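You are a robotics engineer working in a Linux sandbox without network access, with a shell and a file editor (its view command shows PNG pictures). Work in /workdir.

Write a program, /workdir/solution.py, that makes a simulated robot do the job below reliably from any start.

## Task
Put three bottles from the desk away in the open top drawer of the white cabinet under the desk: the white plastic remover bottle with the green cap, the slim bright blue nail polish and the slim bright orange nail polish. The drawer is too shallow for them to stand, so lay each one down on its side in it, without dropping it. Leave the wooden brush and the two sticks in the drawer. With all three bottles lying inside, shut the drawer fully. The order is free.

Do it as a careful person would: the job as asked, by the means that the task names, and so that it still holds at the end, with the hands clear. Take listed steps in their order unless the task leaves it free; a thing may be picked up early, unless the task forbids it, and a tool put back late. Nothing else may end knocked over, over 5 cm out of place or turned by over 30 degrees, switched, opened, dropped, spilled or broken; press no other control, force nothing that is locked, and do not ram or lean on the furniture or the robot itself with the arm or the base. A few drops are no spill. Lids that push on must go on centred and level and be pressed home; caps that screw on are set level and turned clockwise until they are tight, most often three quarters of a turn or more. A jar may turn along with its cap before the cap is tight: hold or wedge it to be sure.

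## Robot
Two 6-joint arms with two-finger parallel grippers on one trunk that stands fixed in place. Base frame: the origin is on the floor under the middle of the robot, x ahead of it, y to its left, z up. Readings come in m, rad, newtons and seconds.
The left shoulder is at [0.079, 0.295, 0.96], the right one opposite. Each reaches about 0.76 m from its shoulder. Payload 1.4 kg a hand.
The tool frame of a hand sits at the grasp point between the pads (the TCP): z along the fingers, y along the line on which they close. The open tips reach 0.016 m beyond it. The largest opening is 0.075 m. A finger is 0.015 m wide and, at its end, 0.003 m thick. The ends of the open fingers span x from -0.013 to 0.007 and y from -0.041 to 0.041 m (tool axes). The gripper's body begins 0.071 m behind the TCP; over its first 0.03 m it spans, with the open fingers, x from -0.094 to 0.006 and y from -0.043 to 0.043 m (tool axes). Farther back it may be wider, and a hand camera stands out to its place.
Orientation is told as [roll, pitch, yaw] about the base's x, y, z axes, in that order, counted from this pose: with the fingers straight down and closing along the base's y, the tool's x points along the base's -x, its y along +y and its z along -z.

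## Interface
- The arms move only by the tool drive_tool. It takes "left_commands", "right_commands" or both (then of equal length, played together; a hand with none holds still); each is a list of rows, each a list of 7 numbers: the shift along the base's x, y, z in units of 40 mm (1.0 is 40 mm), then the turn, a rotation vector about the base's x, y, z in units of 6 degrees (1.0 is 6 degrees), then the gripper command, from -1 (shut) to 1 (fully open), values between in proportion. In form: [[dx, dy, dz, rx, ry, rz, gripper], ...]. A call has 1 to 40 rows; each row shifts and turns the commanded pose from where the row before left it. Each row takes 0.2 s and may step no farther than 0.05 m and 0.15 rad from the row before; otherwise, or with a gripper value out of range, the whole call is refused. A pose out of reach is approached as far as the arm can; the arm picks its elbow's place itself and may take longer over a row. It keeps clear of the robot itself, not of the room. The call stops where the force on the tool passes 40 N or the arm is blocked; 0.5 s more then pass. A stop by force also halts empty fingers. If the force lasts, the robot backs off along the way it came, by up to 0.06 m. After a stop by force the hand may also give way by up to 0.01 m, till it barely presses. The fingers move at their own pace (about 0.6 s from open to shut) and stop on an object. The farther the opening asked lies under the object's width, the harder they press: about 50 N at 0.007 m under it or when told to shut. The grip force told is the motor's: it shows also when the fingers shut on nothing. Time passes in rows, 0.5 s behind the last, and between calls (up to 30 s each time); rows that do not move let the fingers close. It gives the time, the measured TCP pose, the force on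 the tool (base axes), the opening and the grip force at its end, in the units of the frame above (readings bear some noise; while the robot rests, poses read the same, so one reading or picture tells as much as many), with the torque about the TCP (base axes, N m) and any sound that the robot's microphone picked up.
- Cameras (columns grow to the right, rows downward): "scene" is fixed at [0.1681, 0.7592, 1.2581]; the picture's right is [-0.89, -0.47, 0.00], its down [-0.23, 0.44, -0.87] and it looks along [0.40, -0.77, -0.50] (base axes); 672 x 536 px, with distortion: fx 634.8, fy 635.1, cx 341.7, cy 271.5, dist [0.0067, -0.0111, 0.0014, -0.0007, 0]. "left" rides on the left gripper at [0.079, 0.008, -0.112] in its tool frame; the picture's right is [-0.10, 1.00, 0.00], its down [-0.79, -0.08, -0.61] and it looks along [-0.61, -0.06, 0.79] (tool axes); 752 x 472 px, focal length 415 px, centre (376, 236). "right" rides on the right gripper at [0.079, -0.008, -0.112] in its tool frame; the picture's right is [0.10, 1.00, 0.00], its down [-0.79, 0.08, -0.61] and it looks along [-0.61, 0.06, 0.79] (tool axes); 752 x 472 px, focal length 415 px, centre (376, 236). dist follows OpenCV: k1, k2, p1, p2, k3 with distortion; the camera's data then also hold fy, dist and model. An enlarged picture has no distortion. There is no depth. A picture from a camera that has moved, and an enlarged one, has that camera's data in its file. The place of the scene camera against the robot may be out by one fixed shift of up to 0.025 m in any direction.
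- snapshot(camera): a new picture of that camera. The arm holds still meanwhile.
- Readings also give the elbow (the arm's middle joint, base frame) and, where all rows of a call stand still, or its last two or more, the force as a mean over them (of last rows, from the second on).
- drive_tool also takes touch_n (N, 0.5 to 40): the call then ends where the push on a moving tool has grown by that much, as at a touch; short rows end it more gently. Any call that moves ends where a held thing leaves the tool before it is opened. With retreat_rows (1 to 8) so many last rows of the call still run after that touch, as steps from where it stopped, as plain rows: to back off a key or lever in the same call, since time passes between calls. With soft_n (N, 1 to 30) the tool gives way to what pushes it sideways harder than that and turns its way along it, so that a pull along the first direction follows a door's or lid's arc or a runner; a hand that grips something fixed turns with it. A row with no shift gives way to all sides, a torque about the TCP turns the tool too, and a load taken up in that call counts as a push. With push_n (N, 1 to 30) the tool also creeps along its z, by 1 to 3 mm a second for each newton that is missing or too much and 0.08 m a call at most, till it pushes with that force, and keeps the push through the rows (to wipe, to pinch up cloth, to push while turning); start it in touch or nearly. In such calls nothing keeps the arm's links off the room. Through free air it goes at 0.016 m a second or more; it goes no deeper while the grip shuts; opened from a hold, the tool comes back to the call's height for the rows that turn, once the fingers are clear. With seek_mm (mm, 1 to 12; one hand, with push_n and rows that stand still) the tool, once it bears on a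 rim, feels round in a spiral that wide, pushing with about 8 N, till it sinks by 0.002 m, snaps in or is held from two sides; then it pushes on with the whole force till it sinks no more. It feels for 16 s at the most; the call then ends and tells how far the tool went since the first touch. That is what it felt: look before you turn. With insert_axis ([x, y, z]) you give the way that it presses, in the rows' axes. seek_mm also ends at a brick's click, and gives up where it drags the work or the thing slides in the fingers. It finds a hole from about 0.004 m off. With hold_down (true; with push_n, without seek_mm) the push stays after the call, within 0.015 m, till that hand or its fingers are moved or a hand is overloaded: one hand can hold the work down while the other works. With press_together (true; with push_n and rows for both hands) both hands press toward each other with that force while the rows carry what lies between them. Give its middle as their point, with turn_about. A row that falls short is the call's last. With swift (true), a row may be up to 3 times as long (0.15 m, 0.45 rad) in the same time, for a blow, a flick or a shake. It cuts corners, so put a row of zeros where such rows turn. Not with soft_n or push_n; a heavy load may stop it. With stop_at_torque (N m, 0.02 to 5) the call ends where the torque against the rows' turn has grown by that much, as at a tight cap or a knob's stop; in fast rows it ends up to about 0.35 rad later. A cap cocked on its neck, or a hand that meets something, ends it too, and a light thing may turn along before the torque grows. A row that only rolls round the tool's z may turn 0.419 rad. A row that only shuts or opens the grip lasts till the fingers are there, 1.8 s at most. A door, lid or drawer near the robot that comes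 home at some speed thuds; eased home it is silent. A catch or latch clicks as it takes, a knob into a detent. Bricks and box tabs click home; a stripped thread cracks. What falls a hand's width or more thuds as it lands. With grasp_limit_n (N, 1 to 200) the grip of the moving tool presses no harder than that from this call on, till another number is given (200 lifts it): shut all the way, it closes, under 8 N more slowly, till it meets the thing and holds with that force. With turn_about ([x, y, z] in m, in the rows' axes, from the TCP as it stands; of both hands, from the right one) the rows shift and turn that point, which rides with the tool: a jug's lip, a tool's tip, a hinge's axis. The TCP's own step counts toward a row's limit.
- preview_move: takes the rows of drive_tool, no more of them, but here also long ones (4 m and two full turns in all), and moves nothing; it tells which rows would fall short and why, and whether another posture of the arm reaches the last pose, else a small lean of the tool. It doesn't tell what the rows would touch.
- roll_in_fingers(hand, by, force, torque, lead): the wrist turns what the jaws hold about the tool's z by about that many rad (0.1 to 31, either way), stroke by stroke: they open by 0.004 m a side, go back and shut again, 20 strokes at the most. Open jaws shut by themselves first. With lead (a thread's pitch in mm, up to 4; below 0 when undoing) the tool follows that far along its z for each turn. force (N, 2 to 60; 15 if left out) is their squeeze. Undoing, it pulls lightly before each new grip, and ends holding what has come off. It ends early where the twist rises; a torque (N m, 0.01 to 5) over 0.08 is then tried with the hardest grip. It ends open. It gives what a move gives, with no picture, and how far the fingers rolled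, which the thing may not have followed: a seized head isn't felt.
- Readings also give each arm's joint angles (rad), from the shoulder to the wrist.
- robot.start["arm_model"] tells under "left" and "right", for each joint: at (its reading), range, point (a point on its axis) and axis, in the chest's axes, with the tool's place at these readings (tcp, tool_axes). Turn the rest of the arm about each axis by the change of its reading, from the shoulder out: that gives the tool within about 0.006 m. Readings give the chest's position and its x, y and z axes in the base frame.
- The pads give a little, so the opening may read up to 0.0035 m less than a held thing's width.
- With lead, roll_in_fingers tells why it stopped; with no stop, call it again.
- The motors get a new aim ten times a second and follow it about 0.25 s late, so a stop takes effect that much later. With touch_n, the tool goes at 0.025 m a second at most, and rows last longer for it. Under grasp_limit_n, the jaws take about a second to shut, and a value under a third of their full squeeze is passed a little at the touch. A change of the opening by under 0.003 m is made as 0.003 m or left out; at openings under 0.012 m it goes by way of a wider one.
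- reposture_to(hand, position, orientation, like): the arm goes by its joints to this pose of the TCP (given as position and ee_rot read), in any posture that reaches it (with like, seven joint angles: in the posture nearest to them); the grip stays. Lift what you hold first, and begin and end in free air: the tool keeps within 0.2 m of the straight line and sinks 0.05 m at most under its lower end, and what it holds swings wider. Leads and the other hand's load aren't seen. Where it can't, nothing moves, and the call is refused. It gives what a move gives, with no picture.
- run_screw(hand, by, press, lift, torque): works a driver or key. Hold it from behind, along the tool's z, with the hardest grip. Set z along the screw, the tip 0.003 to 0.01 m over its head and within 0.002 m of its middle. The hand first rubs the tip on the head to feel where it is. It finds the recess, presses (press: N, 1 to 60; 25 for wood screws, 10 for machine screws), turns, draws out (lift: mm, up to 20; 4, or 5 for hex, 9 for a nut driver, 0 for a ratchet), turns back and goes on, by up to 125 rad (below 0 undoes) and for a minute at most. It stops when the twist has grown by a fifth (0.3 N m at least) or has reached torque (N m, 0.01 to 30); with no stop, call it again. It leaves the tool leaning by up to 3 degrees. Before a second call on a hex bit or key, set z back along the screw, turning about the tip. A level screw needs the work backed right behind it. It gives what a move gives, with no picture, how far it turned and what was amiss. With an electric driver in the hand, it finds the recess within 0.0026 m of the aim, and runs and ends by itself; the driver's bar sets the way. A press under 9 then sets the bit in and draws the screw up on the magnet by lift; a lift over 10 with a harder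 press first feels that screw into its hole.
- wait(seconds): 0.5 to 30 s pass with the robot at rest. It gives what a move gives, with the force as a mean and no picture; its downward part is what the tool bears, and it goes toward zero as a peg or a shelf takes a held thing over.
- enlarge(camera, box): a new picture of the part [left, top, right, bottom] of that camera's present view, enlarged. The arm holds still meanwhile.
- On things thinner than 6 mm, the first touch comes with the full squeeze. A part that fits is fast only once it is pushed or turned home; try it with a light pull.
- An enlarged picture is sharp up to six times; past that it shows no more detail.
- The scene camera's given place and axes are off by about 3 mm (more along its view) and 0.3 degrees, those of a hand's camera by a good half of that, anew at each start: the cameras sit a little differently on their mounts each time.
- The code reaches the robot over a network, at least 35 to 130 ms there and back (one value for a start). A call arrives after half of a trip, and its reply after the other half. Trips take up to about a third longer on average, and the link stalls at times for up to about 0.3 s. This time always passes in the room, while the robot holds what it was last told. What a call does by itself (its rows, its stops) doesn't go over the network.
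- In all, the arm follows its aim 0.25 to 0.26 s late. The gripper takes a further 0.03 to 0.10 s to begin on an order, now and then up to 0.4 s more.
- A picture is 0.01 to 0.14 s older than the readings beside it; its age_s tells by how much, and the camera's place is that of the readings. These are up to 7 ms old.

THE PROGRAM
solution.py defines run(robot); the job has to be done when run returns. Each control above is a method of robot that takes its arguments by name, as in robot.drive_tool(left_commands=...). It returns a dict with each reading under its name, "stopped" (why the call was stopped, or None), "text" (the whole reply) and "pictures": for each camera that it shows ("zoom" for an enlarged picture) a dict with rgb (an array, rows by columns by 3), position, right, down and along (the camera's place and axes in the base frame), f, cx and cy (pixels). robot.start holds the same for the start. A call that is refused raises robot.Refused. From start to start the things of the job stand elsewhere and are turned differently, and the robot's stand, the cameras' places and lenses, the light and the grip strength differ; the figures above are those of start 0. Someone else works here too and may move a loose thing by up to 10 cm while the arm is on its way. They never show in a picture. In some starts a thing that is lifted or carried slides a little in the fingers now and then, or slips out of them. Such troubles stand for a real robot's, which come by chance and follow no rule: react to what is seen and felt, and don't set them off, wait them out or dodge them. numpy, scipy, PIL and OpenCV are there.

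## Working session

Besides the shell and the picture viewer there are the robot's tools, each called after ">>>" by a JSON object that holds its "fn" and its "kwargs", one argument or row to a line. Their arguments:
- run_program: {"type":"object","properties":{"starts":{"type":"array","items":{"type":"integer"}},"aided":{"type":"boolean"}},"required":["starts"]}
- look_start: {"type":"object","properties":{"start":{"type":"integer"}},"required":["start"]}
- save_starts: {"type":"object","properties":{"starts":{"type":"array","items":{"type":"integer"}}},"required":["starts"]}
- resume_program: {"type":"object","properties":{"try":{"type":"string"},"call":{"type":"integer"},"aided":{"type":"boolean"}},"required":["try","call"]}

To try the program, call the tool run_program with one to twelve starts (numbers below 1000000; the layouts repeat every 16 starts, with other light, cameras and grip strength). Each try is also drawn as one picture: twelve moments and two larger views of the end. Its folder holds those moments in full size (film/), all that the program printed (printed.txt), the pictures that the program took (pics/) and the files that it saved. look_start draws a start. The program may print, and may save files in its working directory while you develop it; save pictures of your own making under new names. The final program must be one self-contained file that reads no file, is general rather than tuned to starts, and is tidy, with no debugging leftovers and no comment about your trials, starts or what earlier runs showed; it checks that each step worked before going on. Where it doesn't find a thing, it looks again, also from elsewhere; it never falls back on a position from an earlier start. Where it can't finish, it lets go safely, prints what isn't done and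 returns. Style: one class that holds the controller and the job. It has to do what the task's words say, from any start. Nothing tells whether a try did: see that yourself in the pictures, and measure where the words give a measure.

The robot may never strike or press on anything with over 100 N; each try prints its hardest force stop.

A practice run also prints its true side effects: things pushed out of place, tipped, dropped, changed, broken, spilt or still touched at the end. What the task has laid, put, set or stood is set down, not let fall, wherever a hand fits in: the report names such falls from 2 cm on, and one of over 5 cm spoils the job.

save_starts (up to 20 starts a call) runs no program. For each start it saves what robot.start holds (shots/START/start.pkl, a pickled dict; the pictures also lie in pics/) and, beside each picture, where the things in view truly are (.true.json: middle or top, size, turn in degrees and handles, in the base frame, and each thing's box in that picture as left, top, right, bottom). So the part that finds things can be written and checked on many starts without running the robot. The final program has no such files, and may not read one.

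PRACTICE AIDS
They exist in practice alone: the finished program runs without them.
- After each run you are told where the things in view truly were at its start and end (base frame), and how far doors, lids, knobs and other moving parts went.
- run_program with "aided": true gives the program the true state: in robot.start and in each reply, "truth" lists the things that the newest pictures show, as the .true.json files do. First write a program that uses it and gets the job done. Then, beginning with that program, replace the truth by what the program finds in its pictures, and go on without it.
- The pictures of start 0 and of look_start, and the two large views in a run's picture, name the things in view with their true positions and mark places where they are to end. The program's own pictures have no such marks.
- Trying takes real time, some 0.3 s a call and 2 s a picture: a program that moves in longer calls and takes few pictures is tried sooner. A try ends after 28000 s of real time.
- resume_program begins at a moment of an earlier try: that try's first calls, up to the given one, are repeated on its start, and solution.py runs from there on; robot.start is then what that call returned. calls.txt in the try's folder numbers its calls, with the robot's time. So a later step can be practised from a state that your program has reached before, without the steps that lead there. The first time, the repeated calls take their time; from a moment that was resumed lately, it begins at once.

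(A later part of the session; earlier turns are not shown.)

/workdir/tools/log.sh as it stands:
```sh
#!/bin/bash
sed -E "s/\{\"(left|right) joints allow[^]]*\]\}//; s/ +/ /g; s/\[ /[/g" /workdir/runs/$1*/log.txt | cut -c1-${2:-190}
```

```bash
cd /workdir && for r in 010_start0 010_start4 010_start5 010_start6; do echo == $r; tools/log.sh $r 170 | grep -B5 -E "^PRINT Trying" | grep -E "PLAN|LOOK|remo|blue" | grep -v PRINT | head -12; done
```

```text
== 010_start0
 LOOK left pic13 (1.6s) merit 0 None out 299.7 tool moved [0. 0. 0.]
 remo no S l0.62 r1.47 s0.45 [81.9 106.3 740.7] [0 0 100]
 LOOK left pic16 (1.7s) merit 0 None out 299.7 tool moved [0. 0. 0.]
 remo no S l0.64 r1.41 s0.43 [81.9 107. 740.8] [0 0 100]
 LOOK left pic19 (1.9s) merit 0 None out 299.7 tool moved [0. 0. 0.]
 remo no S l0.64 r1.48 s0.43 [81.9 105.6 741.3] [0 0 100]
 LOOK left pic22 (2.0s) merit 0 None out 299.7 tool moved [0. 0. 0.]
 remo no S l0.64 r1.37 s0.41 [79.9 107.8 740.2] [0 0 100]
 LOOK left pic25 (1.7s) merit 0 None out 299.7 tool moved [0. 0. 0.]
 remo no S l0.65 r1.47 s0.42 [81.3 107.8 740.8] [0 0 100]
== 010_start4
 LOOK right pic20 (2.4s) merit 0 hits 9 share 0.61 prior 0.6 out 299.1 tool moved [0. 0. 0.]
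 blue no L l0.19 r0.37 s0.47 [-49.4 -51.4 753.5] [100 0 0]
 remo no S l0.16 r0.41 s0.51 [108.6 228.8 737.9] [0 0 100]
 LOOK left pic24 (1.7s) merit 0 hits 6 share 0.52 prior 0.0 out 298.9 tool moved [0. 0. 0.]
 blue no S l0.51 r1.31 s0.47 [61.5 -63.5 738.7] [0 0 100]
 remo no S l0.65 r1.44 s0.45 [109.5 77.6 738.8] [0 0 100]
 LOOK left pic32 (1.7s) merit 0 hits 5 share 0.39 prior 0.0 out 298.6 tool moved [0. 0. 0.]
 blue no S l0.39 r1.47 s0.70 [50.5 -50.5 736. ] [0 0 100]
 remo no S l0.66 r1.34 s0.43 [114.8 75.1 739.2] [0 0 100]
 LOOK right pic41 (1.6s) merit 0 hits 14 share 0.40 prior 1.0 out 298.4 tool moved [0. 0. 0.]
 blue no S l-0.23 r0.06 s0.36 [-35.4 35.9 742.3] [0 0 100]
 remo no S l0.17 r0.83 s0.58 [111.9 69.1 738.5] [0 0 100]
== 010_start5
 LOOK right pic8 (1.7s) merit 0 None out 300.3 tool moved [0. 0. 0.]
 blue no S l0.18 r0.51 s0.37 [121.9 -77.1 742. ] [0 0 100]
 remo no S l0.73 r1.35 s0.48 [22.8 92.9 741.1] [0 0 100]
 LOOK right pic11 (1.9s) merit 0 hits 34 share 0.70 prior 2.5 out 300.3 tool moved [0. 0. 0.]
 remo no S l0.67 r1.28 s0.54 [24.6 90.4 742.8] [0 0 100]
 LOOK right pic14 (1.8s) merit 0 None out 300.3 tool moved [0. 0. 0.]
 remo no S l0.61 r1.27 s0.47 [21.8 91.4 741.7] [0 0 100]
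 LOOK right pic17 (2.5s) merit 0 None out 300.3 tool moved [0. 0. 0.]
 blue no S l0.26 r0.53 s0.37 [145.4 -84.9 744.6] [0 0 100]
 remo no S l0.67 r1.27 s0.43 [22.1 93.9 740.6] [0 0 100]
 LOOK right pic20 (2.1s) merit 0 None out 300.3 tool moved [0. 0. 0.]
 blue no S l0.16 r0.44 s0.34 [308.2 -94.6 738.7] [0 0 100]
== 010_start6
 LOOK right pic21 (2.4s) merit 0 None out 299.7 tool moved [0. 0. 0.]
 remo no S l0.80 r1.54 s0.55 [142.5 8.1 741.1] [0 0 100]
 LOOK right pic32 (1.4s) merit 0 None out 299.6 tool moved [0. 0. 0.]
 remo no S l0.86 r1.58 s0.53 [142.8 8.2 740.6] [0 0 100]
 LOOK right pic43 (1.4s) merit 0 None out 299.6 tool moved [0. 0. 0.]
 remo no S l0.80 r1.50 s0.46 [141.3 7.4 741.1] [0 0 100]
 LOOK right pic57 (1.7s) merit 0 None out 299.6 tool moved [0. 0. 0.]
 remo no S l0.76 r1.47 s0.51 [143.1 7.2 740.8] [0 0 100]
 LOOK right pic68 (1.4s) merit 0 None out 299.6 tool moved [0. 0. 0.]
 remo no S l0.82 r1.57 s0.48 [139.8 5.8 740.3] [0 0 100]
 LOOK right pic79 (1.5s) merit 0 None out 299.6 tool moved [0. 0. 0.]
 remo no S l0.83 r1.54 s0.55 [143.5 8.1 740.2] [0 0 100]
```

```bash
cd /workdir; ls; wc -l src/*; ls runs; cat tools/build.sh; cat src/a_head.py src/b_sight.py
```

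```text
job.py
pics
runs
shots
solution.py
src
start0
tools
view
  234 src/a_head.py
  242 src/b_sight.py
  120 src/c_model.py
  262 src/d_look.py
  125 src/e_plan.py
  128 src/f_move.py
  284 src/g_job.py
 1395 total
002_start0
003_start1
004_start1
005_start2
005_start4
005_start8
006_start1
008_start1
009_start2
010_start0
010_start4
010_start5
010_start6
#!/bin/bash
# build.sh [dev]: assemble solution.py from src
cd /workdir; cat src/[a-y]_*.py > job.py
if [ "$1" = dev ]; then cat job.py ${2:-tools/dev.py} > solution.py; else cp job.py solution.py; fi
"""Lay three bottles down in the open drawer under the desk and shut the drawer.

All planning is done in the frame of the furniture: the origin lies on the floor under the
middle of the cabinet's front, x runs the way the drawer shuts, y to the left, z up.
A wire model of the furniture is fitted to the pictures. That tells where the robot stands
and by how much each joint is off its reading. Bottles are found by colour and outline.
"""
from types import SimpleNamespace

import cv2
import numpy as np
from scipy.linalg import block_diag
from scipy.ndimage import maximum_filter
from scipy.spatial.transform import Rotation

# The arms. Joints: heading, shoulder, elbow, wrist pitch, wrist swing, wrist roll.
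SIDE = {"left": 1, "right": -1}
OTHER = {"left": "right", "right": "left"}
LINKS = (((0, 0, 0), 2), ((0.02, 0, 0), 1), ((0, 0, 0.264), 1),
         ((-0.06, 0, 0.245), 1), ((0, 0, 0.074), 0), ((0, 0, 0), 2))
WRIST_TO_TCP = np.array([0.044, 0, 0.1663])
JOINT_LOW = np.array([-1.9, -1.2, 0.36, -1.42, -1.42, -1.94])
JOINT_HIGH = np.array([1.9, 1.94, 2.92, 1.42, 1.42, 1.94])
TOOL_DOWN = np.diag([-1.0, 1.0, -1.0])
WIDE_OPEN = 0.075
FINGER_OUTLINE = ((0.007, -0.066), (0.006, 0.016), (-0.006, 0.016), (-0.0275, -0.008),
                  (-0.053, -0.031), (-0.075, -0.043), (-0.095, -0.048), (-0.095, -0.06))
FINGERTIP = np.array([0, 0, 0.016])

# The furniture.
DESK_TOP, DESK_UNDER, DESK_EDGE, DESK_END = 0.74, 0.714, -0.05, -0.32
APRON_FRONT, APRON_UNDER = -0.005, 0.642
BOARD_UNDER, BOARD_TOP = 0.581, 0.603
PANEL_UNDER, PANEL_TOP, PANEL_HALF, PANEL_THICK = 0.46, 0.576, 0.209, 0.018
FLOOR, RIM, INNER_HALF, OUTER_HALF, INNER_FRONT = 0.49, 0.55, 0.1655, 0.1785, 0.03
HANDLE_OUT, HANDLE_HEIGHT, HANDLE_HALF, HANDLE_RADIUS = 0.038, 0.516, 0.084, 0.006
PUSH_HEIGHT, STAND_OFF = 0.55, 0.03

# The bottles. Outlines are (height, radius); holds are heights that may be gripped; middle is
# the height of the centre of mass, mark that of the coloured part.
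POLISH = dict(body=((0.005, 0.0112), (0.008, 0.0123), (0.043, 0.0123), (0.047, 0.0105)),
              cap=((0.048, 0.0098), (0.077, 0.0087), (0.079, 0.007)),
              radius=0.0128, length=0.079, holds=(0.03,), depths=(0.003,), middle=0.028,
              mark=0.026, opening=0.062, force=18)
REMOVER = dict(body=((0.0, 0.021), (0.004, 0.024), (0.098, 0.024), (0.115, 0.0125)),
               cap=((0.118, 0.014), (0.135, 0.014), (0.136, 0.013)),
               radius=0.024, length=0.136, holds=(0.06, 0.07, 0.08, 0.09),
               depths=(-0.002, 0.006), middle=0.06, mark=0.127, opening=WIDE_OPEN, force=20)
BOTTLES = {"orange nail polish": dict(POLISH, colour="orange", paints=("orange", "black")),
           "blue nail polish": dict(POLISH, colour="blue", paints=("blue", "black")),
           "remover bottle": dict(REMOVER, colour="green", paints=("white", "green"))}

X, Y, Z = np.eye(3)


def unit(v):
    return v / (np.linalg.norm(v, axis=-1, keepdims=True) + 1e-12)


def turn(vector):
    """Rotation matrices for any number of rotation vectors."""
    vector = np.asarray(vector, float)
    return Rotation.from_rotvec(vector.reshape(-1, 3)).as_matrix().reshape(vector.shape + (3,))


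def about(axis, angle):
    return turn(np.asarray(angle)[..., None] * axis)


def rotated(axes, v):
    return (axes @ np.asarray(v, float)[..., None])[..., 0]


def transposed(axes):
    return np.swapaxes(axes, -1, -2)


def tool_axes(heading, pitch, roll=0.0):
    """Axes of a tool raised by pitch from straight down toward the heading."""
    return about(Z, heading) @ about(-Y, pitch) @ TOOL_DOWN @ about(Z, roll)


def axes_along(direction):
    """Any right-handed axes whose z is the given direction."""
    x = unit(np.cross(direction, np.eye(3)[np.argmin(np.abs(direction))]))
    return np.stack([x, np.cross(direction, x), direction], axis=1)


def chain(hand, q):
    """Place and axes of every joint, and last of the tool, in the robot's base frame."""
    place = np.broadcast_to([0.06, 0.3 * SIDE[hand], 0.96], q.shape[:-1] + (3,))
    axes, frames = np.eye(3), []
    for i, (offset, axis) in enumerate(LINKS):
        place = place + rotated(axes, offset)
        axes = axes @ about(np.eye(3)[axis], q[..., i])
        frames.append((place, axes))
    return frames + [(place + rotated(axes, WRIST_TO_TCP), axes)]


def solve_joints(hand, place, axes):
    """Elbow-up joint angles for a tool pose; the arm is straight where it is out of reach."""
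    wrist = place - rotated(axes, WRIST_TO_TCP) - [0.06, 0.3 * SIDE[hand], 0.96]
    heading = np.arctan2(wrist[..., 1], wrist[..., 0])
    m = about(Z, -heading) @ axes
    swing = -np.arcsin(np.clip(m[..., 1, 2], -1, 1))
    roll = np.arctan2(m[..., 1, 0], m[..., 1, 1])
    pitch = np.arctan2(m[..., 0, 2], m[..., 2, 2]) % (2 * np.pi)
    out = np.hypot(wrist[..., 0], wrist[..., 1]) - 0.02 - 0.074 * np.sin(pitch)
    up = wrist[..., 2] - 0.074 * np.cos(pitch)
    upper, fore, crook = 0.264, np.hypot(0.06, 0.245), np.arctan2(0.06, 0.245)
    cosine = (out ** 2 + up ** 2 - upper ** 2 - fore ** 2) / (2 * upper * fore)
    bend = np.arccos(np.clip(cosine, -1, 1))
    shoulder = np.arctan2(out, up) - np.arctan2(fore * np.sin(bend), upper + fore * np.cos(bend))
    elbow = np.where(cosine > 1, 0.0, bend + crook)
    return np.stack([heading, shoulder, elbow, pitch - shoulder - elbow, swing, roll], axis=-1)


def joint_room(q):
    return np.minimum(q - JOINT_LOW, JOINT_HIGH - q).min(axis=-1)


def spaced(corners, step):
    """Points along a polyline, at most step apart."""
    corners = np.asarray(corners, float)
    runs = [np.linspace(a, b, int(np.linalg.norm(b - a) / step) + 1, endpoint=False)
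            for a, b in zip(corners[:-1], corners[1:])]
    return np.vstack(runs + [corners[-1:]])


def level_grid(low, high, height, step):
    x, y = np.meshgrid(*(np.arange(a, b, step) for a, b in zip(low, high)))
    return np.c_[x.ravel(), y.ravel(), np.full(x.size, height)]


def hand_balls(hand, opening):
    """Balls (x, y, z, radius) in the tool frame that stand for the gripper and its camera."""
    x, z = spaced(FINGER_OUTLINE, 0.012).T
    thick = np.interp(z, [-0.05, -0.012, 0.016], [0.022, 0.008, 0.003])
    balls = [np.c_[x, side * (opening / 2 + out), z, 0 * x]
             for side in (1, -1) for out in (0 * thick, thick)]
    balls += [[(x, y, -0.078, 0.012) for x in (-0.087, -0.063, -0.039, -0.015)
               for y in (-0.032, 0, 0.032)],
              [(-0.044, 0, z, 0.031) for z in (-0.1, -0.125, -0.15, -0.175, -0.195)],
              [(-0.082, 0, -0.098, 0.018)],
              [(x, 0.004 * SIDE[hand], -0.121, 0.01) for x in np.arange(-0.005, 0.08, 0.013)],
              [(0.0863, 0.008 * SIDE[hand] + y, -0.1215, 0.015) for y in (-0.01, 0.01)]]
    return np.vstack(balls)


def rings(outline, count):
    """Points round a body of revolution that stands on the origin."""
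    angle = np.linspace(0, 2 * np.pi, count, endpoint=False)
    return np.vstack([np.c_[r * np.cos(angle), r * np.sin(angle), np.full(count, h)]
                      for h, r in outline])


def bottle_balls(bottle, foot, axis):
    """Balls that stand for a bottle with its foot and axis as given."""
    r, (neck, cap_radius) = bottle.radius, bottle.cap[0]
    inner = [(0, 0, h, r) for h in np.linspace(r, bottle.body[-2][0] - r / 3, 6)]
    inner += [(0, 0, h, cap_radius) for h in np.linspace(neck, bottle.length - cap_radius, 3)]
    rims = rings([(0, r), (bottle.length, cap_radius)], 8)
    balls = np.vstack([inner, np.c_[rims, np.zeros(len(rims))]])
    return np.c_[foot + balls[:, :3] @ axes_along(axis).T, balls[:, 3]]


def block(low, high):
    low, high = np.array(low, float), np.array(high, float)
    return SimpleNamespace(centre=(low + high) / 2, half=np.abs(high - low) / 2, axes=np.eye(3),
                           round=False)


def rod(a, b, radius):
    a, b = np.array(a, float), np.array(b, float)
    return SimpleNamespace(centre=(a + b) / 2, axes=axes_along(unit(b - a)), round=True,
                           half=np.array([radius, radius, np.linalg.norm(b - a) / 2]))


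def bottle_solids(bottle):
    neck, cap_radius = bottle.cap[0]
    foot, neck, top = (bottle.foot + h * bottle.axis for h in (0, neck, bottle.length))
    return [rod(foot, neck, bottle.radius), rod(neck, top, cap_radius)]


def gap(balls, solids):
    """Least distance of each set of balls from the solids; below zero where they overlap."""
    least = np.full(balls.shape[:-2], 1.0)
    for solid in solids:
        p = np.abs((balls[..., :3] - solid.centre) @ solid.axes)
        x, y, z = p[..., 0], p[..., 1], p[..., 2] - solid.half[2]
        if solid.round:
            x = np.hypot(x, y) - solid.half[0]
            outside, deepest = np.maximum(x, 0) ** 2, np.maximum(x, z)
        else:
            x, y = x - solid.half[0], y - solid.half[1]
            outside = np.maximum(x, 0) ** 2 + np.maximum(y, 0) ** 2
            deepest = np.maximum(np.maximum(x, y), z)
        distance = np.sqrt(outside + np.maximum(z, 0) ** 2) + np.minimum(deepest, 0)
        least = np.minimum(least, (distance - balls[..., 3]).min(axis=-1))
    return least


def fixed_solids():
    """The desk and the cabinet."""
    solids = [block((DESK_EDGE, DESK_END, DESK_UNDER), (0.65, 1.5, DESK_TOP)),
              block((APRON_FRONT, DESK_END + 0.03, APRON_UNDER), (0.02, 1.5, DESK_UNDER)),
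              block((-0.02, DESK_END + 0.03, 0), (0.03, DESK_END + 0.08, DESK_UNDER)),
              block((0, -PANEL_HALF, BOARD_UNDER), (0.5, PANEL_HALF, BOARD_TOP)),
              block((0, -PANEL_HALF, 0), (0.5, PANEL_HALF, PANEL_UNDER - 0.003))]
    return solids + [block((PANEL_THICK, s * (PANEL_HALF - 0.018), 0), (0.5, s * PANEL_HALF, 0.6))
                     for s in (1, -1)]


def outer_solids():
    """The space beside the desk and deep over it, where other things stand."""
    return [block((-1, -1, 0), (1, DESK_END - 0.27, 1.2)), block((0.28, -1, 0), (1, 1.5, 1.3))]


def drawer_solids(out, floor=FLOOR, face=0.0):
    """The drawer, drawn out by that much; its floor and its face may be set back."""
    front, back, under = PANEL_THICK - out, 0.5 - out, floor - 0.01
    bar = np.array([-out - HANDLE_OUT, 0, HANDLE_HEIGHT])
    return [block((face - out, -PANEL_HALF, PANEL_UNDER), (front, PANEL_HALF, PANEL_TOP)),
            block((front, -OUTER_HALF, under), (INNER_FRONT - out, OUTER_HALF, RIM)),
            block((front, -OUTER_HALF, under), (back, -INNER_HALF, RIM)),
            block((front, INNER_HALF, under), (back, OUTER_HALF, RIM)),
            block((front, -OUTER_HALF, under), (back, OUTER_HALF, floor)),
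            rod(bar - HANDLE_HALF * Y, bar + HANDLE_HALF * Y, HANDLE_RADIUS)]


def shortfall(value, wanted):
    """A cost that grows as a margin falls under what is wanted."""
    return np.maximum(0, 1 - value / wanted) ** 2



def make_view(picture):
    """A picture without distortion, with its log colours and their gradients."""
    rgb, f = picture["rgb"], picture["f"]
    centre = np.array([picture["cx"], picture["cy"]]) - 0.5
    if picture.get("dist") is not None:
        lens, plain = (np.array([[f, 0, centre[0]], [0, fy, centre[1]], [0, 0, 1]])
                       for fy in (picture["fy"], f))
        rgb = cv2.undistort(rgb, lens, np.array(picture["dist"], float), None, plain)
    red, green, blue = cv2.split(np.log(cv2.GaussianBlur(rgb.astype(np.float32), (0, 0), 1) + 20))
    colours = np.dstack([(red + green + blue) / 3, red - blue, green - (red + blue) / 2])
    axes = np.stack([picture[name] for name in ("right", "down", "along")], axis=1)
    return SimpleNamespace(
        f=f, centre=centre, colours=colours, free=np.ones(rgb.shape[:2], bool),
        gx=cv2.Sobel(colours, -1, 1, 0) / 8, gy=cv2.Sobel(colours, -1, 0, 1) / 8,
        place=np.array(picture["position"], float), axes=Rotation.from_matrix(axes).as_matrix())


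def project(view, camera, points):
    place, axes = camera
    local = (points - place[..., None, :]) @ axes
    return view.centre + view.f * local[..., :2] / np.maximum(local[..., 2:], 1e-3)


def project_edges(view, camera, points, tangents):
    """Pixels of edge points, and the edges' normals in the picture."""
    pixels = project(view, camera, points)
    along = unit(project(view, camera, points + 1e-3 * tangents) - pixels)
    return pixels, along[..., ::-1] * [-1, 1]


def cells(view, pixels):
    """Row and column of each pixel, and whether the picture shows the room there."""
    height, width = view.free.shape
    column = np.clip(pixels[..., 0] + 0.5, 0, width - 1).astype(int)
    row = np.clip(pixels[..., 1] + 0.5, 0, height - 1).astype(int)
    inside = (column > 3) & (column < width - 4) & (row > 3) & (row < height - 4)
    return row, column, inside & view.free[row, column]


def hidden(eye, points, solids):
    """Whether a solid, taken as a box, lies between the eye and each point."""
    covered = np.zeros(points.shape[:-1], bool)
    for solid in solids:
        start, ray = (eye - solid.centre) @ solid.axes, (points - eye) @ solid.axes + 1e-9
        a, b = ((side * (solid.half - 7e-4) - start) / ray for side in (1, -1))
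        enter, leave = np.minimum(a, b).max(axis=-1), np.maximum(a, b).min(axis=-1)
        covered |= (enter < leave) & (enter < 1) & (leave > 0)
    return covered


def mask_gripper(view, mount, opening):
    """Mark the part of a hand's picture that its own gripper fills."""
    x, z = np.array(FINGER_OUTLINE).T
    thick = np.interp(z, [-0.05, -0.012, 0.016], [0.024, 0.011, 0.003])
    parts = [np.vstack([np.c_[x, side * (opening / 2 + out), z] for out in (0 * thick, thick)])
             for side in (1, -1)]
    parts.append(np.array([(x, y, z) for x, z in ((0.008, -0.064), (-0.09, -0.035), (-0.09, -0.09))
                           for y in (-0.06, 0.06)]))
    covered = np.zeros(view.free.shape, np.uint8)
    for part in parts:
        cv2.fillConvexPoly(covered, cv2.convexHull(project(view, mount, part).astype(np.int32)), 1)
    view.free = cv2.dilate(covered, np.ones((13, 13), np.uint8)) == 0


def edge_maps(view, blur):
    """For twelve directions, how much each place stands out as an edge with that normal."""
    maps = []
    for angle in np.arange(12) * np.pi / 12:
        c, s = np.float32(np.cos(angle)), np.float32(np.sin(angle))
        across = np.linalg.norm(c * view.gx + s * view.gy, axis=2)
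        along = np.linalg.norm(c * view.gy - s * view.gx, axis=2)
        strength = np.maximum(across - 2 * along - 0.003, 0)
        strength = strength / (strength + 0.015) * view.free
        maps.append(cv2.GaussianBlur(strength, (0, 0), blur)
                    - cv2.GaussianBlur(strength, (0, 0), 4 * blur))
    return np.array(maps)


def edge_scores(view, maps, pixels, normals):
    direction = np.round(np.arctan2(normals[..., 1], normals[..., 0]) * 12 / np.pi).astype(int)
    row, column, shown = cells(view, pixels)
    return maps[direction % 12, row, column] * shown


def nearest_edges(view, pixels, normals, reach):
    """The edge of the picture next to each pixel along its normal, and how clear that is."""
    steps = np.arange(-reach - 1, reach + 1.01, 0.5)
    along = np.arange(-3, 3.1, 1.5)[:, None] * (normals[:, ::-1] * [-1, 1])[:, None, None]
    grid = pixels[:, None, None] + steps[:, None, None] * normals[:, None, None] + along
    flat = grid.reshape(len(grid), -1, 2).astype(np.float32)
    slope = sum(cv2.remap(part, flat, None, cv2.INTER_LINEAR, borderMode=cv2.BORDER_REPLICATE)
                * normals[:, i, None, None] for i, part in enumerate((view.gx, view.gy)))
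    slope = np.linalg.norm(slope.reshape(grid.shape[:3] + (3,)).mean(axis=2), axis=-1)
    before, middle, after = slope[:, :-2], slope[:, 1:-1], slope[:, 2:]
    peak = (middle >= before) & (middle > after)
    merit = peak * middle / (middle + 0.02) * np.exp(-0.5 * (steps[1:-1] / (0.6 * reach)) ** 2)
    best = np.arange(len(pixels)), merit.argmax(axis=1)
    a, b, c = before[best], middle[best], after[best]
    offset = steps[1:-1][best[1]] + np.clip((a - c) / np.minimum(a - 2 * b + c, -1e-9), -1, 1) / 4
    return pixels + offset[:, None] * normals, np.clip((b - 0.004) / (b + 0.01), 0, 1) * peak[best]


def fit_edges(view, model, guess, reaches):
    """Fit a wire model to a picture, or give None if too little of it shows.

    The unknowns have a standard normal prior. model(unknowns) gives the camera, the edge
    points, their tangents, and the solids that may hide them.
    """
    nudges = np.vstack([0 * guess, 1e-3 * np.eye(len(guess))])
    for reach in reaches:
        camera, points, tangents, solids = model(guess)
        pixels, normals = project_edges(view, camera, points, tangents)
        seen = cells(view, pixels)[2] & ~hidden(camera[0], points, solids)
        if seen.sum() < 12:
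            return None
        found, clearness = nearest_edges(view, pixels[seen], normals[seen], reach)
        pixels = project(view, *model(guess + nudges)[:2])[:, seen]
        misses = ((pixels - found) * normals[seen]).sum(axis=-1)
        miss, slopes = misses[0], (misses[1:] - misses[0]) / 1e-3
        for _ in range(4):
            weighted = slopes * clearness / (1 + (4 * miss / reach) ** 2) / 4
            certainty = weighted @ slopes.T + np.eye(len(guess))
            step = np.linalg.solve(certainty, weighted @ miss + guess)
            guess, miss = guess - step, miss - step @ slopes
    hits = (clearness * np.exp(-miss ** 2 / 2)).sum()
    return SimpleNamespace(unknowns=guess, spread=np.linalg.inv(certainty), hits=hits,
                           share=hits / seen.sum(), merit=hits - guess @ guess / 2)


def furniture_wires():
    """Points on the furniture's edges with the drawer shut, their tangents, and which move."""
    def across(x, z, right, left):
        return (x, right, z), (x, left, z)

    moving = [across(x, z, -half, half) for x, z, half in (
        (0, PANEL_TOP, PANEL_HALF), (PANEL_THICK, PANEL_TOP, PANEL_HALF),
        (0, PANEL_UNDER, PANEL_HALF), (INNER_FRONT, RIM, INNER_HALF),
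        (INNER_FRONT, FLOOR, INNER_HALF))]
    fixed = [across(DESK_EDGE, DESK_TOP, DESK_END, 0.7), across(DESK_EDGE, DESK_UNDER, DESK_END, 0.7),
             across(APRON_FRONT, APRON_UNDER, -0.2, 0.6),
             across(0, BOARD_UNDER, -PANEL_HALF, PANEL_HALF),
             across(0, BOARD_TOP, -PANEL_HALF, PANEL_HALF),
             ((DESK_EDGE, DESK_END, DESK_TOP), (0.35, DESK_END, DESK_TOP))]
    for side in (1, -1):
        panel, inner, outer = side * PANEL_HALF, side * INNER_HALF, side * OUTER_HALF
        moving += [((0, panel, PANEL_TOP), (PANEL_THICK, panel, PANEL_TOP)),
                   ((0, panel, PANEL_UNDER), (0, panel, PANEL_TOP)),
                   ((PANEL_THICK, panel, PANEL_UNDER), (PANEL_THICK, panel, PANEL_TOP)),
                   ((INNER_FRONT, inner, RIM), (0.32, inner, RIM)),
                   ((PANEL_THICK, outer, RIM), (0.32, outer, RIM)),
                   ((INNER_FRONT, inner, FLOOR), (0.26, inner, FLOOR))]
        fixed.append(((0, panel, BOARD_UNDER), (0, panel, BOARD_TOP)))
    rows = []
    for i, (a, b) in enumerate(np.array(moving + fixed, float)):
        count = max(4, int(np.linalg.norm(b - a) / 0.01))
        rows += [np.r_[a + (b - a) * (k + 0.5) / count, unit(b - a), i < len(moving)]
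                 for k in range(count)]
    rows = np.array(rows)
    return rows[:, :3], rows[:, 3:6], rows[:, 6:] * X


def room_heading(view):
    """The heading, up to quarter turns, along which most level edges of the picture run."""
    slope = np.stack([view.gx[..., 0], view.gy[..., 0]], axis=-1)
    xx, xy, yy = (cv2.GaussianBlur(slope[..., i] * slope[..., j], (0, 0), 3)
                  for i, j in ((0, 0), (0, 1), (1, 1)))
    clearness = np.hypot(xx - yy, 2 * xy) / (xx + yy + 1e-4)
    row, column = np.nonzero(clearness > 0.7)
    angle = np.arctan2(2 * xy, xx - yy)[row, column] / 2
    rays = np.c_[(np.c_[column, row] - view.centre) / view.f, np.ones(len(row))] @ view.axes.T
    planes = np.cross(rays, np.c_[-np.sin(angle), np.cos(angle), 0 * angle] @ view.axes.T)
    headings = np.arctan2(planes[:, 1], planes[:, 0])[unit(rays)[:, 2] < -0.4]
    tried = np.radians(np.arange(0, 90, 0.5))
    return max(tried, key=lambda h: np.exp(50 * (np.cos(4 * (headings - h)) - 1)).sum())


def paint_maps(view, white):
    """For each paint, how well every place of the picture matches it, from 0 to 1."""
    light, warm, green = cv2.split(view.colours - white.astype(np.float32))

    def ramp(value, low, high):
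        return np.clip((value - low) / (high - low), 0, 1)

    return {"orange": ramp(warm, 0.7, 1.0),
            "blue": ramp(warm, -0.3, -0.6) * ramp(green, 0.18, 0.08),
            "green": ramp(green, 0.08, 0.18) * ramp(warm, -0.1, -0.25),
            "black": ramp(light, -0.9, -1.3) * ramp(np.abs(warm), 0.6, 0.35),
            "white": ramp(light, -1.4, -1.0) * ramp(np.abs(warm - 0.1), 0.4, 0.25),
            "wood": ramp(warm, 0.12, 0.3) * ramp(warm, 1.15, 0.95)}


def surface(foot, axis, eye, height, radius, angle):
    """Points on bottles and the outward ways there; angles count from the side facing the eye."""
    front = eye - foot
    front = unit(front - axis * (front * axis).sum(axis=-1, keepdims=True))
    outward = (np.cos(angle)[..., None] * front[..., None, :]
               + np.sin(angle)[..., None] * np.cross(axis, front)[..., None, :])
    middle = foot[..., None, :] + height[:, None] * axis[..., None, :]
    return middle + radius[:, None] * outward, outward


def bottle_wires(bottle, foot, axis, eye):
    """Points on the outlines of bottles as the eye sees them, and their tangents."""
    profile = np.vstack([spaced(part, 0.004) for part in (bottle.body, bottle.cap)])
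    slope = unit(np.vstack([np.gradient(spaced(part, 0.004), axis=0)
                            for part in (bottle.body, bottle.cap)]))
    ahead = ((eye - foot) * axis).sum(axis=-1, keepdims=True)
    aside = np.linalg.norm(np.cross(eye - foot, axis), axis=-1, keepdims=True)
    grazing = np.arccos(np.minimum(profile[:, 1] / aside, 1))
    points, tangents = [], []
    for side in (1, -1):
        line, outward = surface(foot, axis, eye, *profile.T, side * grazing)
        points.append(line)
        tangents.append(slope[:, :1] * axis[..., None, :] + slope[:, 1:] * outward)
    arc = np.linspace(-1, 1, 7)
    for (height, radius), far in ((bottle.body[0], ahead < 0), (bottle.cap[0], 0 * ahead),
                                  (bottle.cap[-1], ahead > bottle.length)):
        line, outward = surface(foot, axis, eye, height + 0 * arc, radius + 0 * arc, arc + np.pi * far)
        points.append(line)
        tangents.append(np.cross(axis[..., None, :], outward))
    return np.concatenate(points, axis=-2), np.concatenate(tangents, axis=-2)


def likeness(view, camera, bottle, foot, axis, solids):
    """How well the paints in the picture suit a bottle at each pose, from -1 to 1."""
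    probes = []
    for paint, part in zip(bottle.paints, (bottle.body, bottle.cap)):
        heights, radii = np.array(part).T
        height = heights[0] + np.repeat([0.15, 0.4, 0.6, 0.85], 3) * np.ptp(heights)
        radius, angle = np.interp(height, heights, radii), np.tile([-0.6, 0, 0.6], 4)
        probes.append((paint, 0.45 if paint == bottle.colour else 0.25, height, radius, angle))
        if paint == bottle.colour:
            probes.append((paint, -0.3, height, radius + 0.006, np.tile([-1.57, 1.57], 6)))
    total = 0
    for paint, weight, *probe in probes:
        points = surface(foot, axis, camera[0], *probe)[0]
        row, column, shown = cells(view, project(view, camera, points))
        shown &= ~hidden(camera[0], points, solids)
        total = total + weight * ((2 * view.paints[paint][row, column] - 1) * shown).mean(axis=-1)
    return total
```

```bash
cd /workdir; cat src/c_model.py src/d_look.py
```

```text
class Setback(Exception):
    """A step did not work; the message tells why."""


class BottleJob:
    def __init__(self, robot):
        self.robot = robot
        self.reading = robot.start
        self.random = np.random.default_rng(0)
        self.state, self.spread = np.zeros(28), None
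        self.wires = furniture_wires()
        self.mounts = {hand: self.mount(hand) for hand in SIDE}
        self.whites = {}
        self.aim = {hand: self.joints(hand) for hand in SIDE}
        self.opening = {hand: WIDE_OPEN for hand in SIDE}
        self.hand = self.grip = None
        self.contents = []
        self.planning = False
        self.bottles = [SimpleNamespace(name=name, foot=None, axis=None, **kind)
                        for name, kind in BOTTLES.items()]

    # Where the arms truly are. The state holds the furniture's place and heading in the base
    # frame, how far the drawer is out, for each arm six joint offsets and a tool shift, and
    # the shift and turn of the scene camera.

    @property
    def out(self):
        return self.state[3]

    @staticmethod
    def arm_part(hand):
        return slice(4, 13) if hand == "left" else slice(13, 22)

    def read_pose(self, hand):
        axes = Rotation.from_euler("xyz", self.reading[hand + "_ee_rot"]).as_matrix() @ TOOL_DOWN
        return np.array(self.reading[hand + "_position"], float), axes

    def joints(self, hand):
        q = solve_joints(hand, *self.read_pose(hand))
        if q[2] < JOINT_LOW[2] + 0.2:
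            q[1:4] = np.array(self.reading[hand + "_joint angles"])[[1, 3, 4]]
        return q

    def from_base(self, place, axes, state=None):
        state = self.state if state is None else state
        back = about(Z, -state[..., 2])
        return rotated(back, place - state[..., :3] * [1, 1, 0]), back @ axes

    def frames(self, hand, q, state=None):
        state = self.state if state is None else state
        error = state[..., self.arm_part(hand)]
        *links, (place, axes) = chain(hand, q + error[..., :6])
        links.append((place + rotated(axes, error[..., 6:]), axes))
        return [self.from_base(*link, state) for link in links]

    def tool(self, hand, q=None):
        return self.frames(hand, self.joints(hand) if q is None else q)[-1]

    def joints_for(self, hand, place, axes):
        """What the joints have to read for the tool to be truly at this pose."""
        error, forth = self.state[self.arm_part(hand)], about(Z, self.state[2])
        place = rotated(forth, place - rotated(axes, error[6:])) + [*self.state[:2], 0]
        q = solve_joints(hand, place, forth @ axes)
        q[..., 2] = np.where(q[..., 2] > 0, q[..., 2], -1)
        return q - error[:6]

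    def heading_to(self, hand, place):
        way = place - self.frames(hand, np.zeros(6))[0][0]
        return np.arctan2(way[..., 1], way[..., 0])

    def parked(self, hand):
        """Joint angles for a hand that waits: drawn in, and turned outward where there is room."""
        q = np.array([(SIDE[hand] * out, -0.3, 2, 1.35, 0, 0) for out in (0.35, 0.15, 0, -0.15)])
        clear = gap(self.arm_balls(hand, q, WIDE_OPEN), fixed_solids() + outer_solids())
        return q[np.minimum(clear, 0.04).argmax()]

    # What is in the way.

    def arm_balls(self, hand, q, opening, load=None):
        frames = self.frames(hand, q)
        on_tool = hand_balls(hand, opening)
        parts = ((frames[6], on_tool if load is None else np.vstack([on_tool, load])),
                 (frames[3], [(0, 0, 0, 0.043), (-0.064, 0, 0.074, 0.04), (-0.05, 0, 0.04, 0.03)]),
                 (frames[2], [(-0.06, 0, z, 0.036) for z in (0.05, 0.09, 0.13, 0.17, 0.21)]))
        balls = []
        for (place, axes), local in parts:
            local = np.asarray(local, float)
            points = place[..., None, :] + local[:, :3] @ transposed(axes)
            radii = np.broadcast_to(local[:, 3:], points.shape[:-1] + (1,))
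            balls.append(np.concatenate([points, radii], axis=-1))
        return np.concatenate(balls, axis=-2)

    def robot_solids(self, hand):
        """The trunk and the other arm."""
        solids = [block((-0.1, -0.4, 0.77), (0.162, 0.4, 0.865)), rod((0.04, 0, 0), (0.04, 0, 0.8), 0.085)]
        for solid in solids:
            solid.centre, solid.axes = self.from_base(solid.centre, solid.axes)
        other = OTHER[hand]
        frames = self.frames(other, self.parked(other) if self.planning else self.joints(other))
        (shoulder, _), (elbow, _), (wrist, _), (place, axes) = frames[1:4] + frames[6:]
        gripper = block((-0.14, -0.06, -0.28), (0.1, 0.06, 0.016))
        gripper.centre, gripper.axes = place + axes @ gripper.centre, axes
        return solids + [rod(shoulder, elbow, 0.06), rod(elbow, wrist, 0.07), gripper]

    def room_solids(self, hand, without=None, floor=FLOOR):
        """All that a hand must not touch."""
        solids = fixed_solids() + outer_solids() + drawer_solids(self.out, floor)
        solids += self.robot_solids(hand) + self.contents
        for bottle in self.bottles:
            if bottle is not without and bottle.foot is not None:
                solids += bottle_solids(bottle)
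        return solids

    def line(self, hand, place, axes, shift, count=5):
        """Joint angles along a straight shift from each pose; the steps are the last axis but one."""
        share = np.linspace(0, 1, count)[:, None]
        places = place[..., None, :] + share * np.asarray(shift)[..., None, :]
        return self.joints_for(hand, places, axes[..., None, :, :])


    # Finding the furniture.

    def mount(self, hand):
        """Place and axes of a hand's camera in its tool frame."""
        view, (place, axes) = make_view(self.robot.start["pictures"][hand]), self.read_pose(hand)
        return (view.place - place) @ axes, axes.T @ view.axes

    def view_of(self, camera, picture):
        view = make_view(picture)
        view.camera, view.slack = camera, np.zeros(6)
        if camera in SIDE:
            place, axes = self.mounts[camera]
            axes = view.axes @ axes.T
            view.joints = solve_joints(camera, view.place - axes @ place, axes)
            mask_gripper(view, self.mounts[camera], self.reading[camera + "_opening"])
        return view

    def camera_of(self, view, state=None, slack=None):
        """Where the camera truly was; slack is a shift and turn of this picture alone."""
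        state = self.state if state is None else state
        slack = view.slack if slack is None else slack
        if view.camera in SIDE:
            place, axes = self.frames(view.camera, view.joints, state)[-1]
            offset, lens = self.mounts[view.camera]
            place, axes = place + rotated(axes, offset), axes @ lens
        else:
            place, axes = self.from_base(view.place + state[..., 22:25],
                                         turn(state[..., 25:28]) @ view.axes, state)
        return place + slack[..., :3], turn(slack[..., 3:]) @ axes

    def furniture_model(self, view, state, spread):
        """The wire model for fit_edges, and the matrix that turns its unknowns into changes."""
        slack = np.repeat([0.001, 0.002] if view.camera in SIDE else [0.0003, 0.0003], 3)
        scale = block_diag(np.linalg.cholesky(spread), np.diag(slack))
        points, tangents, moving = self.wires

        def model(unknowns):
            change = unknowns @ scale.T
            moved = state + change[..., :-6]
            solids = fixed_solids() + drawer_solids(moved[..., 3].mean())
            return (self.camera_of(view, moved, change[..., -6:]),
                    points - moved[..., 3, None, None] * moving, tangents, solids)

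        return model, scale

    def rough_places(self, view):
        """Search a scene picture for the desk and the open drawer; the likeliest come first."""
        maps, (points, tangents, moving) = edge_maps(view, 3), self.wires
        step, heading, peaks = 0.01, room_heading(view), []
        xs, ys = np.arange(0.1, 0.85, step), np.arange(-0.6, 0.6, step)
        for yaw in heading - np.pi / 2 * np.flatnonzero(np.abs(heading - [0, np.pi / 2]) < 1.1):
            back = about(Z, -yaw)
            for sink in np.arange(-2, 3) * step:
                eye = back @ (view.place + sink * Z)
                fixed, drawer = (np.array([edge_scores(view, maps, *project_edges(
                    view, (eye - np.c_[x + 0 * ys, ys, 0 * ys], back @ view.axes),
                    points[part][::3], tangents[part][::3])).sum(axis=1) for x in xs])
                    for part in (moving[:, 0] == 0, moving[:, 0] == 1))
                for steps_out in range(20, 42):
                    total = fixed[steps_out:] + drawer[:-steps_out]
                    for i, j in zip(*np.nonzero(total == maximum_filter(total, 11))):
                        x, y, _ = back.T @ [xs[i + steps_out], ys[j], 0]
                        peaks.append((total[i, j], x, y, yaw, steps_out * step))
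        places = []
        for peak in np.array(sorted(peaks, reverse=True)[:500]):
            if all(np.abs(peak[1:] - place).max() > 0.045 for place in places):
                places.append(peak[1:])
        return places[:6]

    def register(self, view):
        """Improve the state by the furniture's edges in a picture; gives the fit's merit, or 0."""
        spread = self.spread.copy()
        if view.camera in SIDE:
            part = self.arm_part(view.camera)
            spread[part, part] += np.diag(np.r_[[0.001] * 3, [0.003] * 3, [0.0008] * 3] ** 2)
        model, scale = self.furniture_model(view, self.state, spread)
        maps, still = edge_maps(view, 3), np.zeros((1, len(scale)))
        camera, points, tangents, solids = model(still[0])
        shown = np.flatnonzero(~hidden(camera[0], points, solids))[::2]
        guesses = np.vstack([still, 1.2 * self.random.normal(size=(2500, len(scale)))])
        for width in (0.4, 0.2, 0.1, 0):
            camera, points = model(guesses)[:2]
            edges = project_edges(view, camera, points[:, shown], tangents[shown])
            best = guesses[np.argsort(-edge_scores(view, maps, *edges).sum(axis=1))[:16]]
            noise = self.random.normal(size=(50, *best.shape))
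            guesses = np.vstack([best, (best + width * noise).reshape(-1, len(scale))])
        fits = [fit_edges(view, model, guess, (8, 5, 3, 2, 2)) for guess in (still[0], *best[::4])]
        fit = max(filter(None, fits), key=lambda fit: fit.merit, default=None)
        self.last_fit = fit
        least_share = 0.55 if view.camera in SIDE else 0.3
        if not fit or fit.hits < 40 or fit.share < least_share or fit.hits - fit.merit > 20:
            return 0
        change = scale @ fit.unknowns
        self.state, view.slack = self.state + change[:-6], change[-6:]
        self.spread = (scale @ fit.spread @ scale.T)[:-6, :-6]
        return fit.merit

    def find_furniture(self, views):
        """Set the state from a picture of each camera; tells whether all of them fitted."""
        arm = np.r_[np.radians([0.8, 2, 2, 3, 2.5, 4]), [0.004] * 3]
        spread = np.diag(np.r_[0.02, 0.02, 0.015, 0.025, arm, arm, [0.013] * 3, [0.005] * 3] ** 2)
        for place in self.rough_places(views["scene"]):
            tries = []
            for order in (("left", "right", "scene"), ("right", "left", "scene"),
                          ("scene", "left", "right")):
                self.state, self.spread = np.r_[place, np.zeros(24)], spread
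                merits = [self.register(views[camera]) for camera in order]
                tries.append((all(merits) * sum(merits), self.state, self.spread))
            self.tries = tries
            merit, self.state, self.spread = max(tries, key=lambda entry: entry[0])
            if merit:
                return True
        return False

    # Finding the things.

    def paint(self, view):
        """Add the paint maps to a view. The drawer's floor serves as white."""
        if view.camera not in self.whites:
            camera = self.camera_of(view)
            points = level_grid((INNER_FRONT - self.out, -0.15), (-0.12, 0.15), FLOOR + 0.001, 0.01)
            row, column, shown = cells(view, project(view, camera, points))
            shown &= ~hidden(camera[0], points, fixed_solids() + drawer_solids(self.out))
            colours = view.colours[row[shown], column[shown]]
            colours = colours[colours[:, 0] > np.median(view.colours[..., 0]) - 0.3]
            self.whites[view.camera] = np.median(
                colours if len(colours) > 20 else view.colours[view.free], axis=0)
        view.paints = paint_maps(view, self.whites[view.camera])
        view.edges = edge_maps(view, 1.5)

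    def screens(self):
        """The parts of the furniture that may hide a thing."""
        return [fixed_solids()[i] for i in (0, 1, 3)] + drawer_solids(self.out)[:4]

    def bottle_guesses(self, view, bottle):
        """For each stance on the desk and in the drawer, the poses that the colour allows."""
        camera = self.camera_of(view)
        level = about(Z, np.radians(np.arange(0, 360, 15))) @ X
        for low, high, support in (((DESK_EDGE, DESK_END), (0.33, 0.55), DESK_TOP),
                                   ((INNER_FRONT - self.out, -INNER_HALF), (0.1, INNER_HALF), FLOOR)):
            for height, ways in ((bottle.mark, Z[None]), (bottle.radius, level)):
                marks = level_grid(low, high, support + height, 0.004)
                row, column, shown = cells(view, project(view, camera, marks))
                marks = marks[shown & (view.paints[bottle.colour][row, column] > 0.5)]
                marks = marks[~hidden(camera[0], marks, self.screens())]
                marks = self.random.permutation(marks)[:12000 // len(ways)]
                if len(marks):
                    yield ((marks[:, None] - bottle.mark * ways).reshape(-1, 3),
                           np.tile(ways, (len(marks), 1)))

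    def fit_bottle(self, view, bottle, feet, axes, scale):
        """The pose near one of these, within about scale, that suits the picture best."""
        camera, screens = self.camera_of(view), self.screens()

        def rate(feet, axes):
            edges = project_edges(view, camera, *bottle_wires(bottle, feet, axes, camera[0]))
            return (likeness(view, camera, bottle, feet, axes, screens)
                    + 4 * edge_scores(view, view.edges, *edges).mean(axis=-1))

        def posed(unknowns, i):
            change = unknowns @ scale.T
            axis = unit(axes[i] + change[..., 3:])
            return feet[i] + change[..., :3] + bottle.mark * (axes[i] - axis), axis

        def model(unknowns):
            return camera, *bottle_wires(bottle, *posed(unknowns, origin[0]), camera[0]), screens

        origin = np.argsort(-likeness(view, camera, bottle, feet, axes, screens))[:1500]
        origin = np.resize(origin[np.argsort(-rate(feet[origin], axes[origin]))], 12)
        unknowns = np.zeros((12, scale.shape[1]))
        for width in (0.8, 0.4, 0.2):
            noise = self.random.normal(size=(30, *unknowns.shape)) * width
            unknowns = np.vstack([unknowns, *(unknowns + noise)])
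            origin = np.tile(origin, 31)
            keep = np.argsort(0.01 * (unknowns ** 2).sum(axis=1) - rate(*posed(unknowns, origin)))[:12]
            unknowns, origin = unknowns[keep], origin[keep]
        fit = fit_edges(view, model, unknowns[0], (3, 2, 2))
        if fit is None:
            return None
        foot, axis = posed(fit.unknowns, origin[0])
        return SimpleNamespace(foot=foot, axis=axis, rating=rate(foot, axis), share=fit.share,
                               likeness=likeness(view, camera, bottle, foot, axis, screens))

    def find_bottle(self, view, bottle):
        """The bottle's pose in a picture, or None. In doubt, it is taken to be as it was."""
        fits = []
        for feet, axes in self.bottle_guesses(view, bottle):
            standing = axes[0, 2] > 0.7
            scale = np.diag([0.006, 0.006, 0.003] + ([0.01] * 3 if standing else [0.15, 0.15, 0.06]))
            fit = self.fit_bottle(view, bottle, feet, axes, scale)
            if fit:
                was_standing = bottle.foot is None or bottle.axis[2] > 0.7
                fit.rating += 0.2 * (standing == was_standing)
                fits.append(fit)
        self.last_fits = fits
        fit = max(fits, key=lambda fit: fit.rating, default=None)
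        return fit if fit and fit.likeness > 0.4 and fit.rating > 1.6 else None

    def update_bottles(self, view):
        """Take over the bottles' poses from a picture; gives the bottles that it shows."""
        found = []
        for bottle in self.bottles:
            fit = None if self.grip and bottle is self.grip.bottle else self.find_bottle(view, bottle)
            if fit:
                bottle.foot, bottle.axis = fit.foot, fit.axis
                found.append(bottle)
        return found

    def update_grip(self, view):
        """See how the held bottle lies between the fingers by now."""
        grasp = self.grip
        place, axes = self.tool(grasp.hand, view.joints)
        scale = block_diag(axes * [0.007, 0.0015, 0.005],
                           np.cross(axes.T, axes @ grasp.axis).T * [0.02, 0.12, 0.02])
        fit = self.fit_bottle(view, grasp.bottle, (place + axes @ grasp.foot)[None],
                              (axes @ grasp.axis)[None], scale)
        self.last_fits = [fit]
        if fit and fit.likeness > 0.3 and fit.share > 0.3:
            grasp.foot, grasp.axis = (fit.foot - place) @ axes, fit.axis @ axes

    def update_contents(self, view):
        """Put boxes round the wooden things in the drawer; keep those that are out of sight."""
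        camera, step = self.camera_of(view), 0.002
        low = np.array([INNER_FRONT - self.out, -INNER_HALF]) + 0.003
        high = np.array([0, INNER_HALF - 0.003])
        shape = [len(np.arange(a, b, step)) for a, b in zip(low[::-1], high[::-1])]
        screens = self.screens()
        for bottle in self.bottles:
            if bottle.foot is not None:
                screens.append(rod(bottle.foot, bottle.foot + bottle.length * bottle.axis,
                                   bottle.radius + 0.003))

        def shown(points):
            row, column, free = cells(view, project(view, camera, points))
            return row, column, free & ~hidden(camera[0], points, screens)

        def wood(height):
            points = level_grid(low, high, FLOOR + height, step)
            row, column, free = shown(points)
            return (free & (view.paints["wood"][row, column] > 0.4)).reshape(shape).astype(np.uint8)

        bulky = cv2.morphologyEx(wood(0.027), cv2.MORPH_OPEN, np.ones((7, 7), np.uint8))
        shadow = cv2.morphologyEx(wood(0.002), cv2.MORPH_OPEN, np.ones((7, 7), np.uint8))
        slim = wood(0.002) * (1 - cv2.dilate(shadow, np.ones((9, 9), np.uint8)))
        corners = np.array([(0, 0, 1), (1, 1, 1), (1, -1, 1), (-1, 1, 1), (-1, -1, 1)])
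        self.contents = [box for box in self.contents
                         if not shown(box.centre + (corners * box.half) @ box.axes.T)[2].all()]
        for mask, height in ((bulky, 0.036), (slim, 0.006)):
            for outline in cv2.findContours(mask, cv2.RETR_EXTERNAL, cv2.CHAIN_APPROX_NONE)[0]:
                middle, size, angle = cv2.minAreaRect(outline)
                if max(size) * step > 0.025:
                    box = block((0, 0, 0), (*(np.add(size, 1) * step), height))
                    box.centre = np.r_[low + np.multiply(middle, step), FLOOR + height / 2]
                    box.axes = about(Z, np.radians(angle))
                    self.contents.append(box)

    def look(self, camera):
        view = self.view_of(camera, self.robot.snapshot(camera=camera)["pictures"][camera])
        view.merit = self.register(view)
        self.paint(view)
        return view
```

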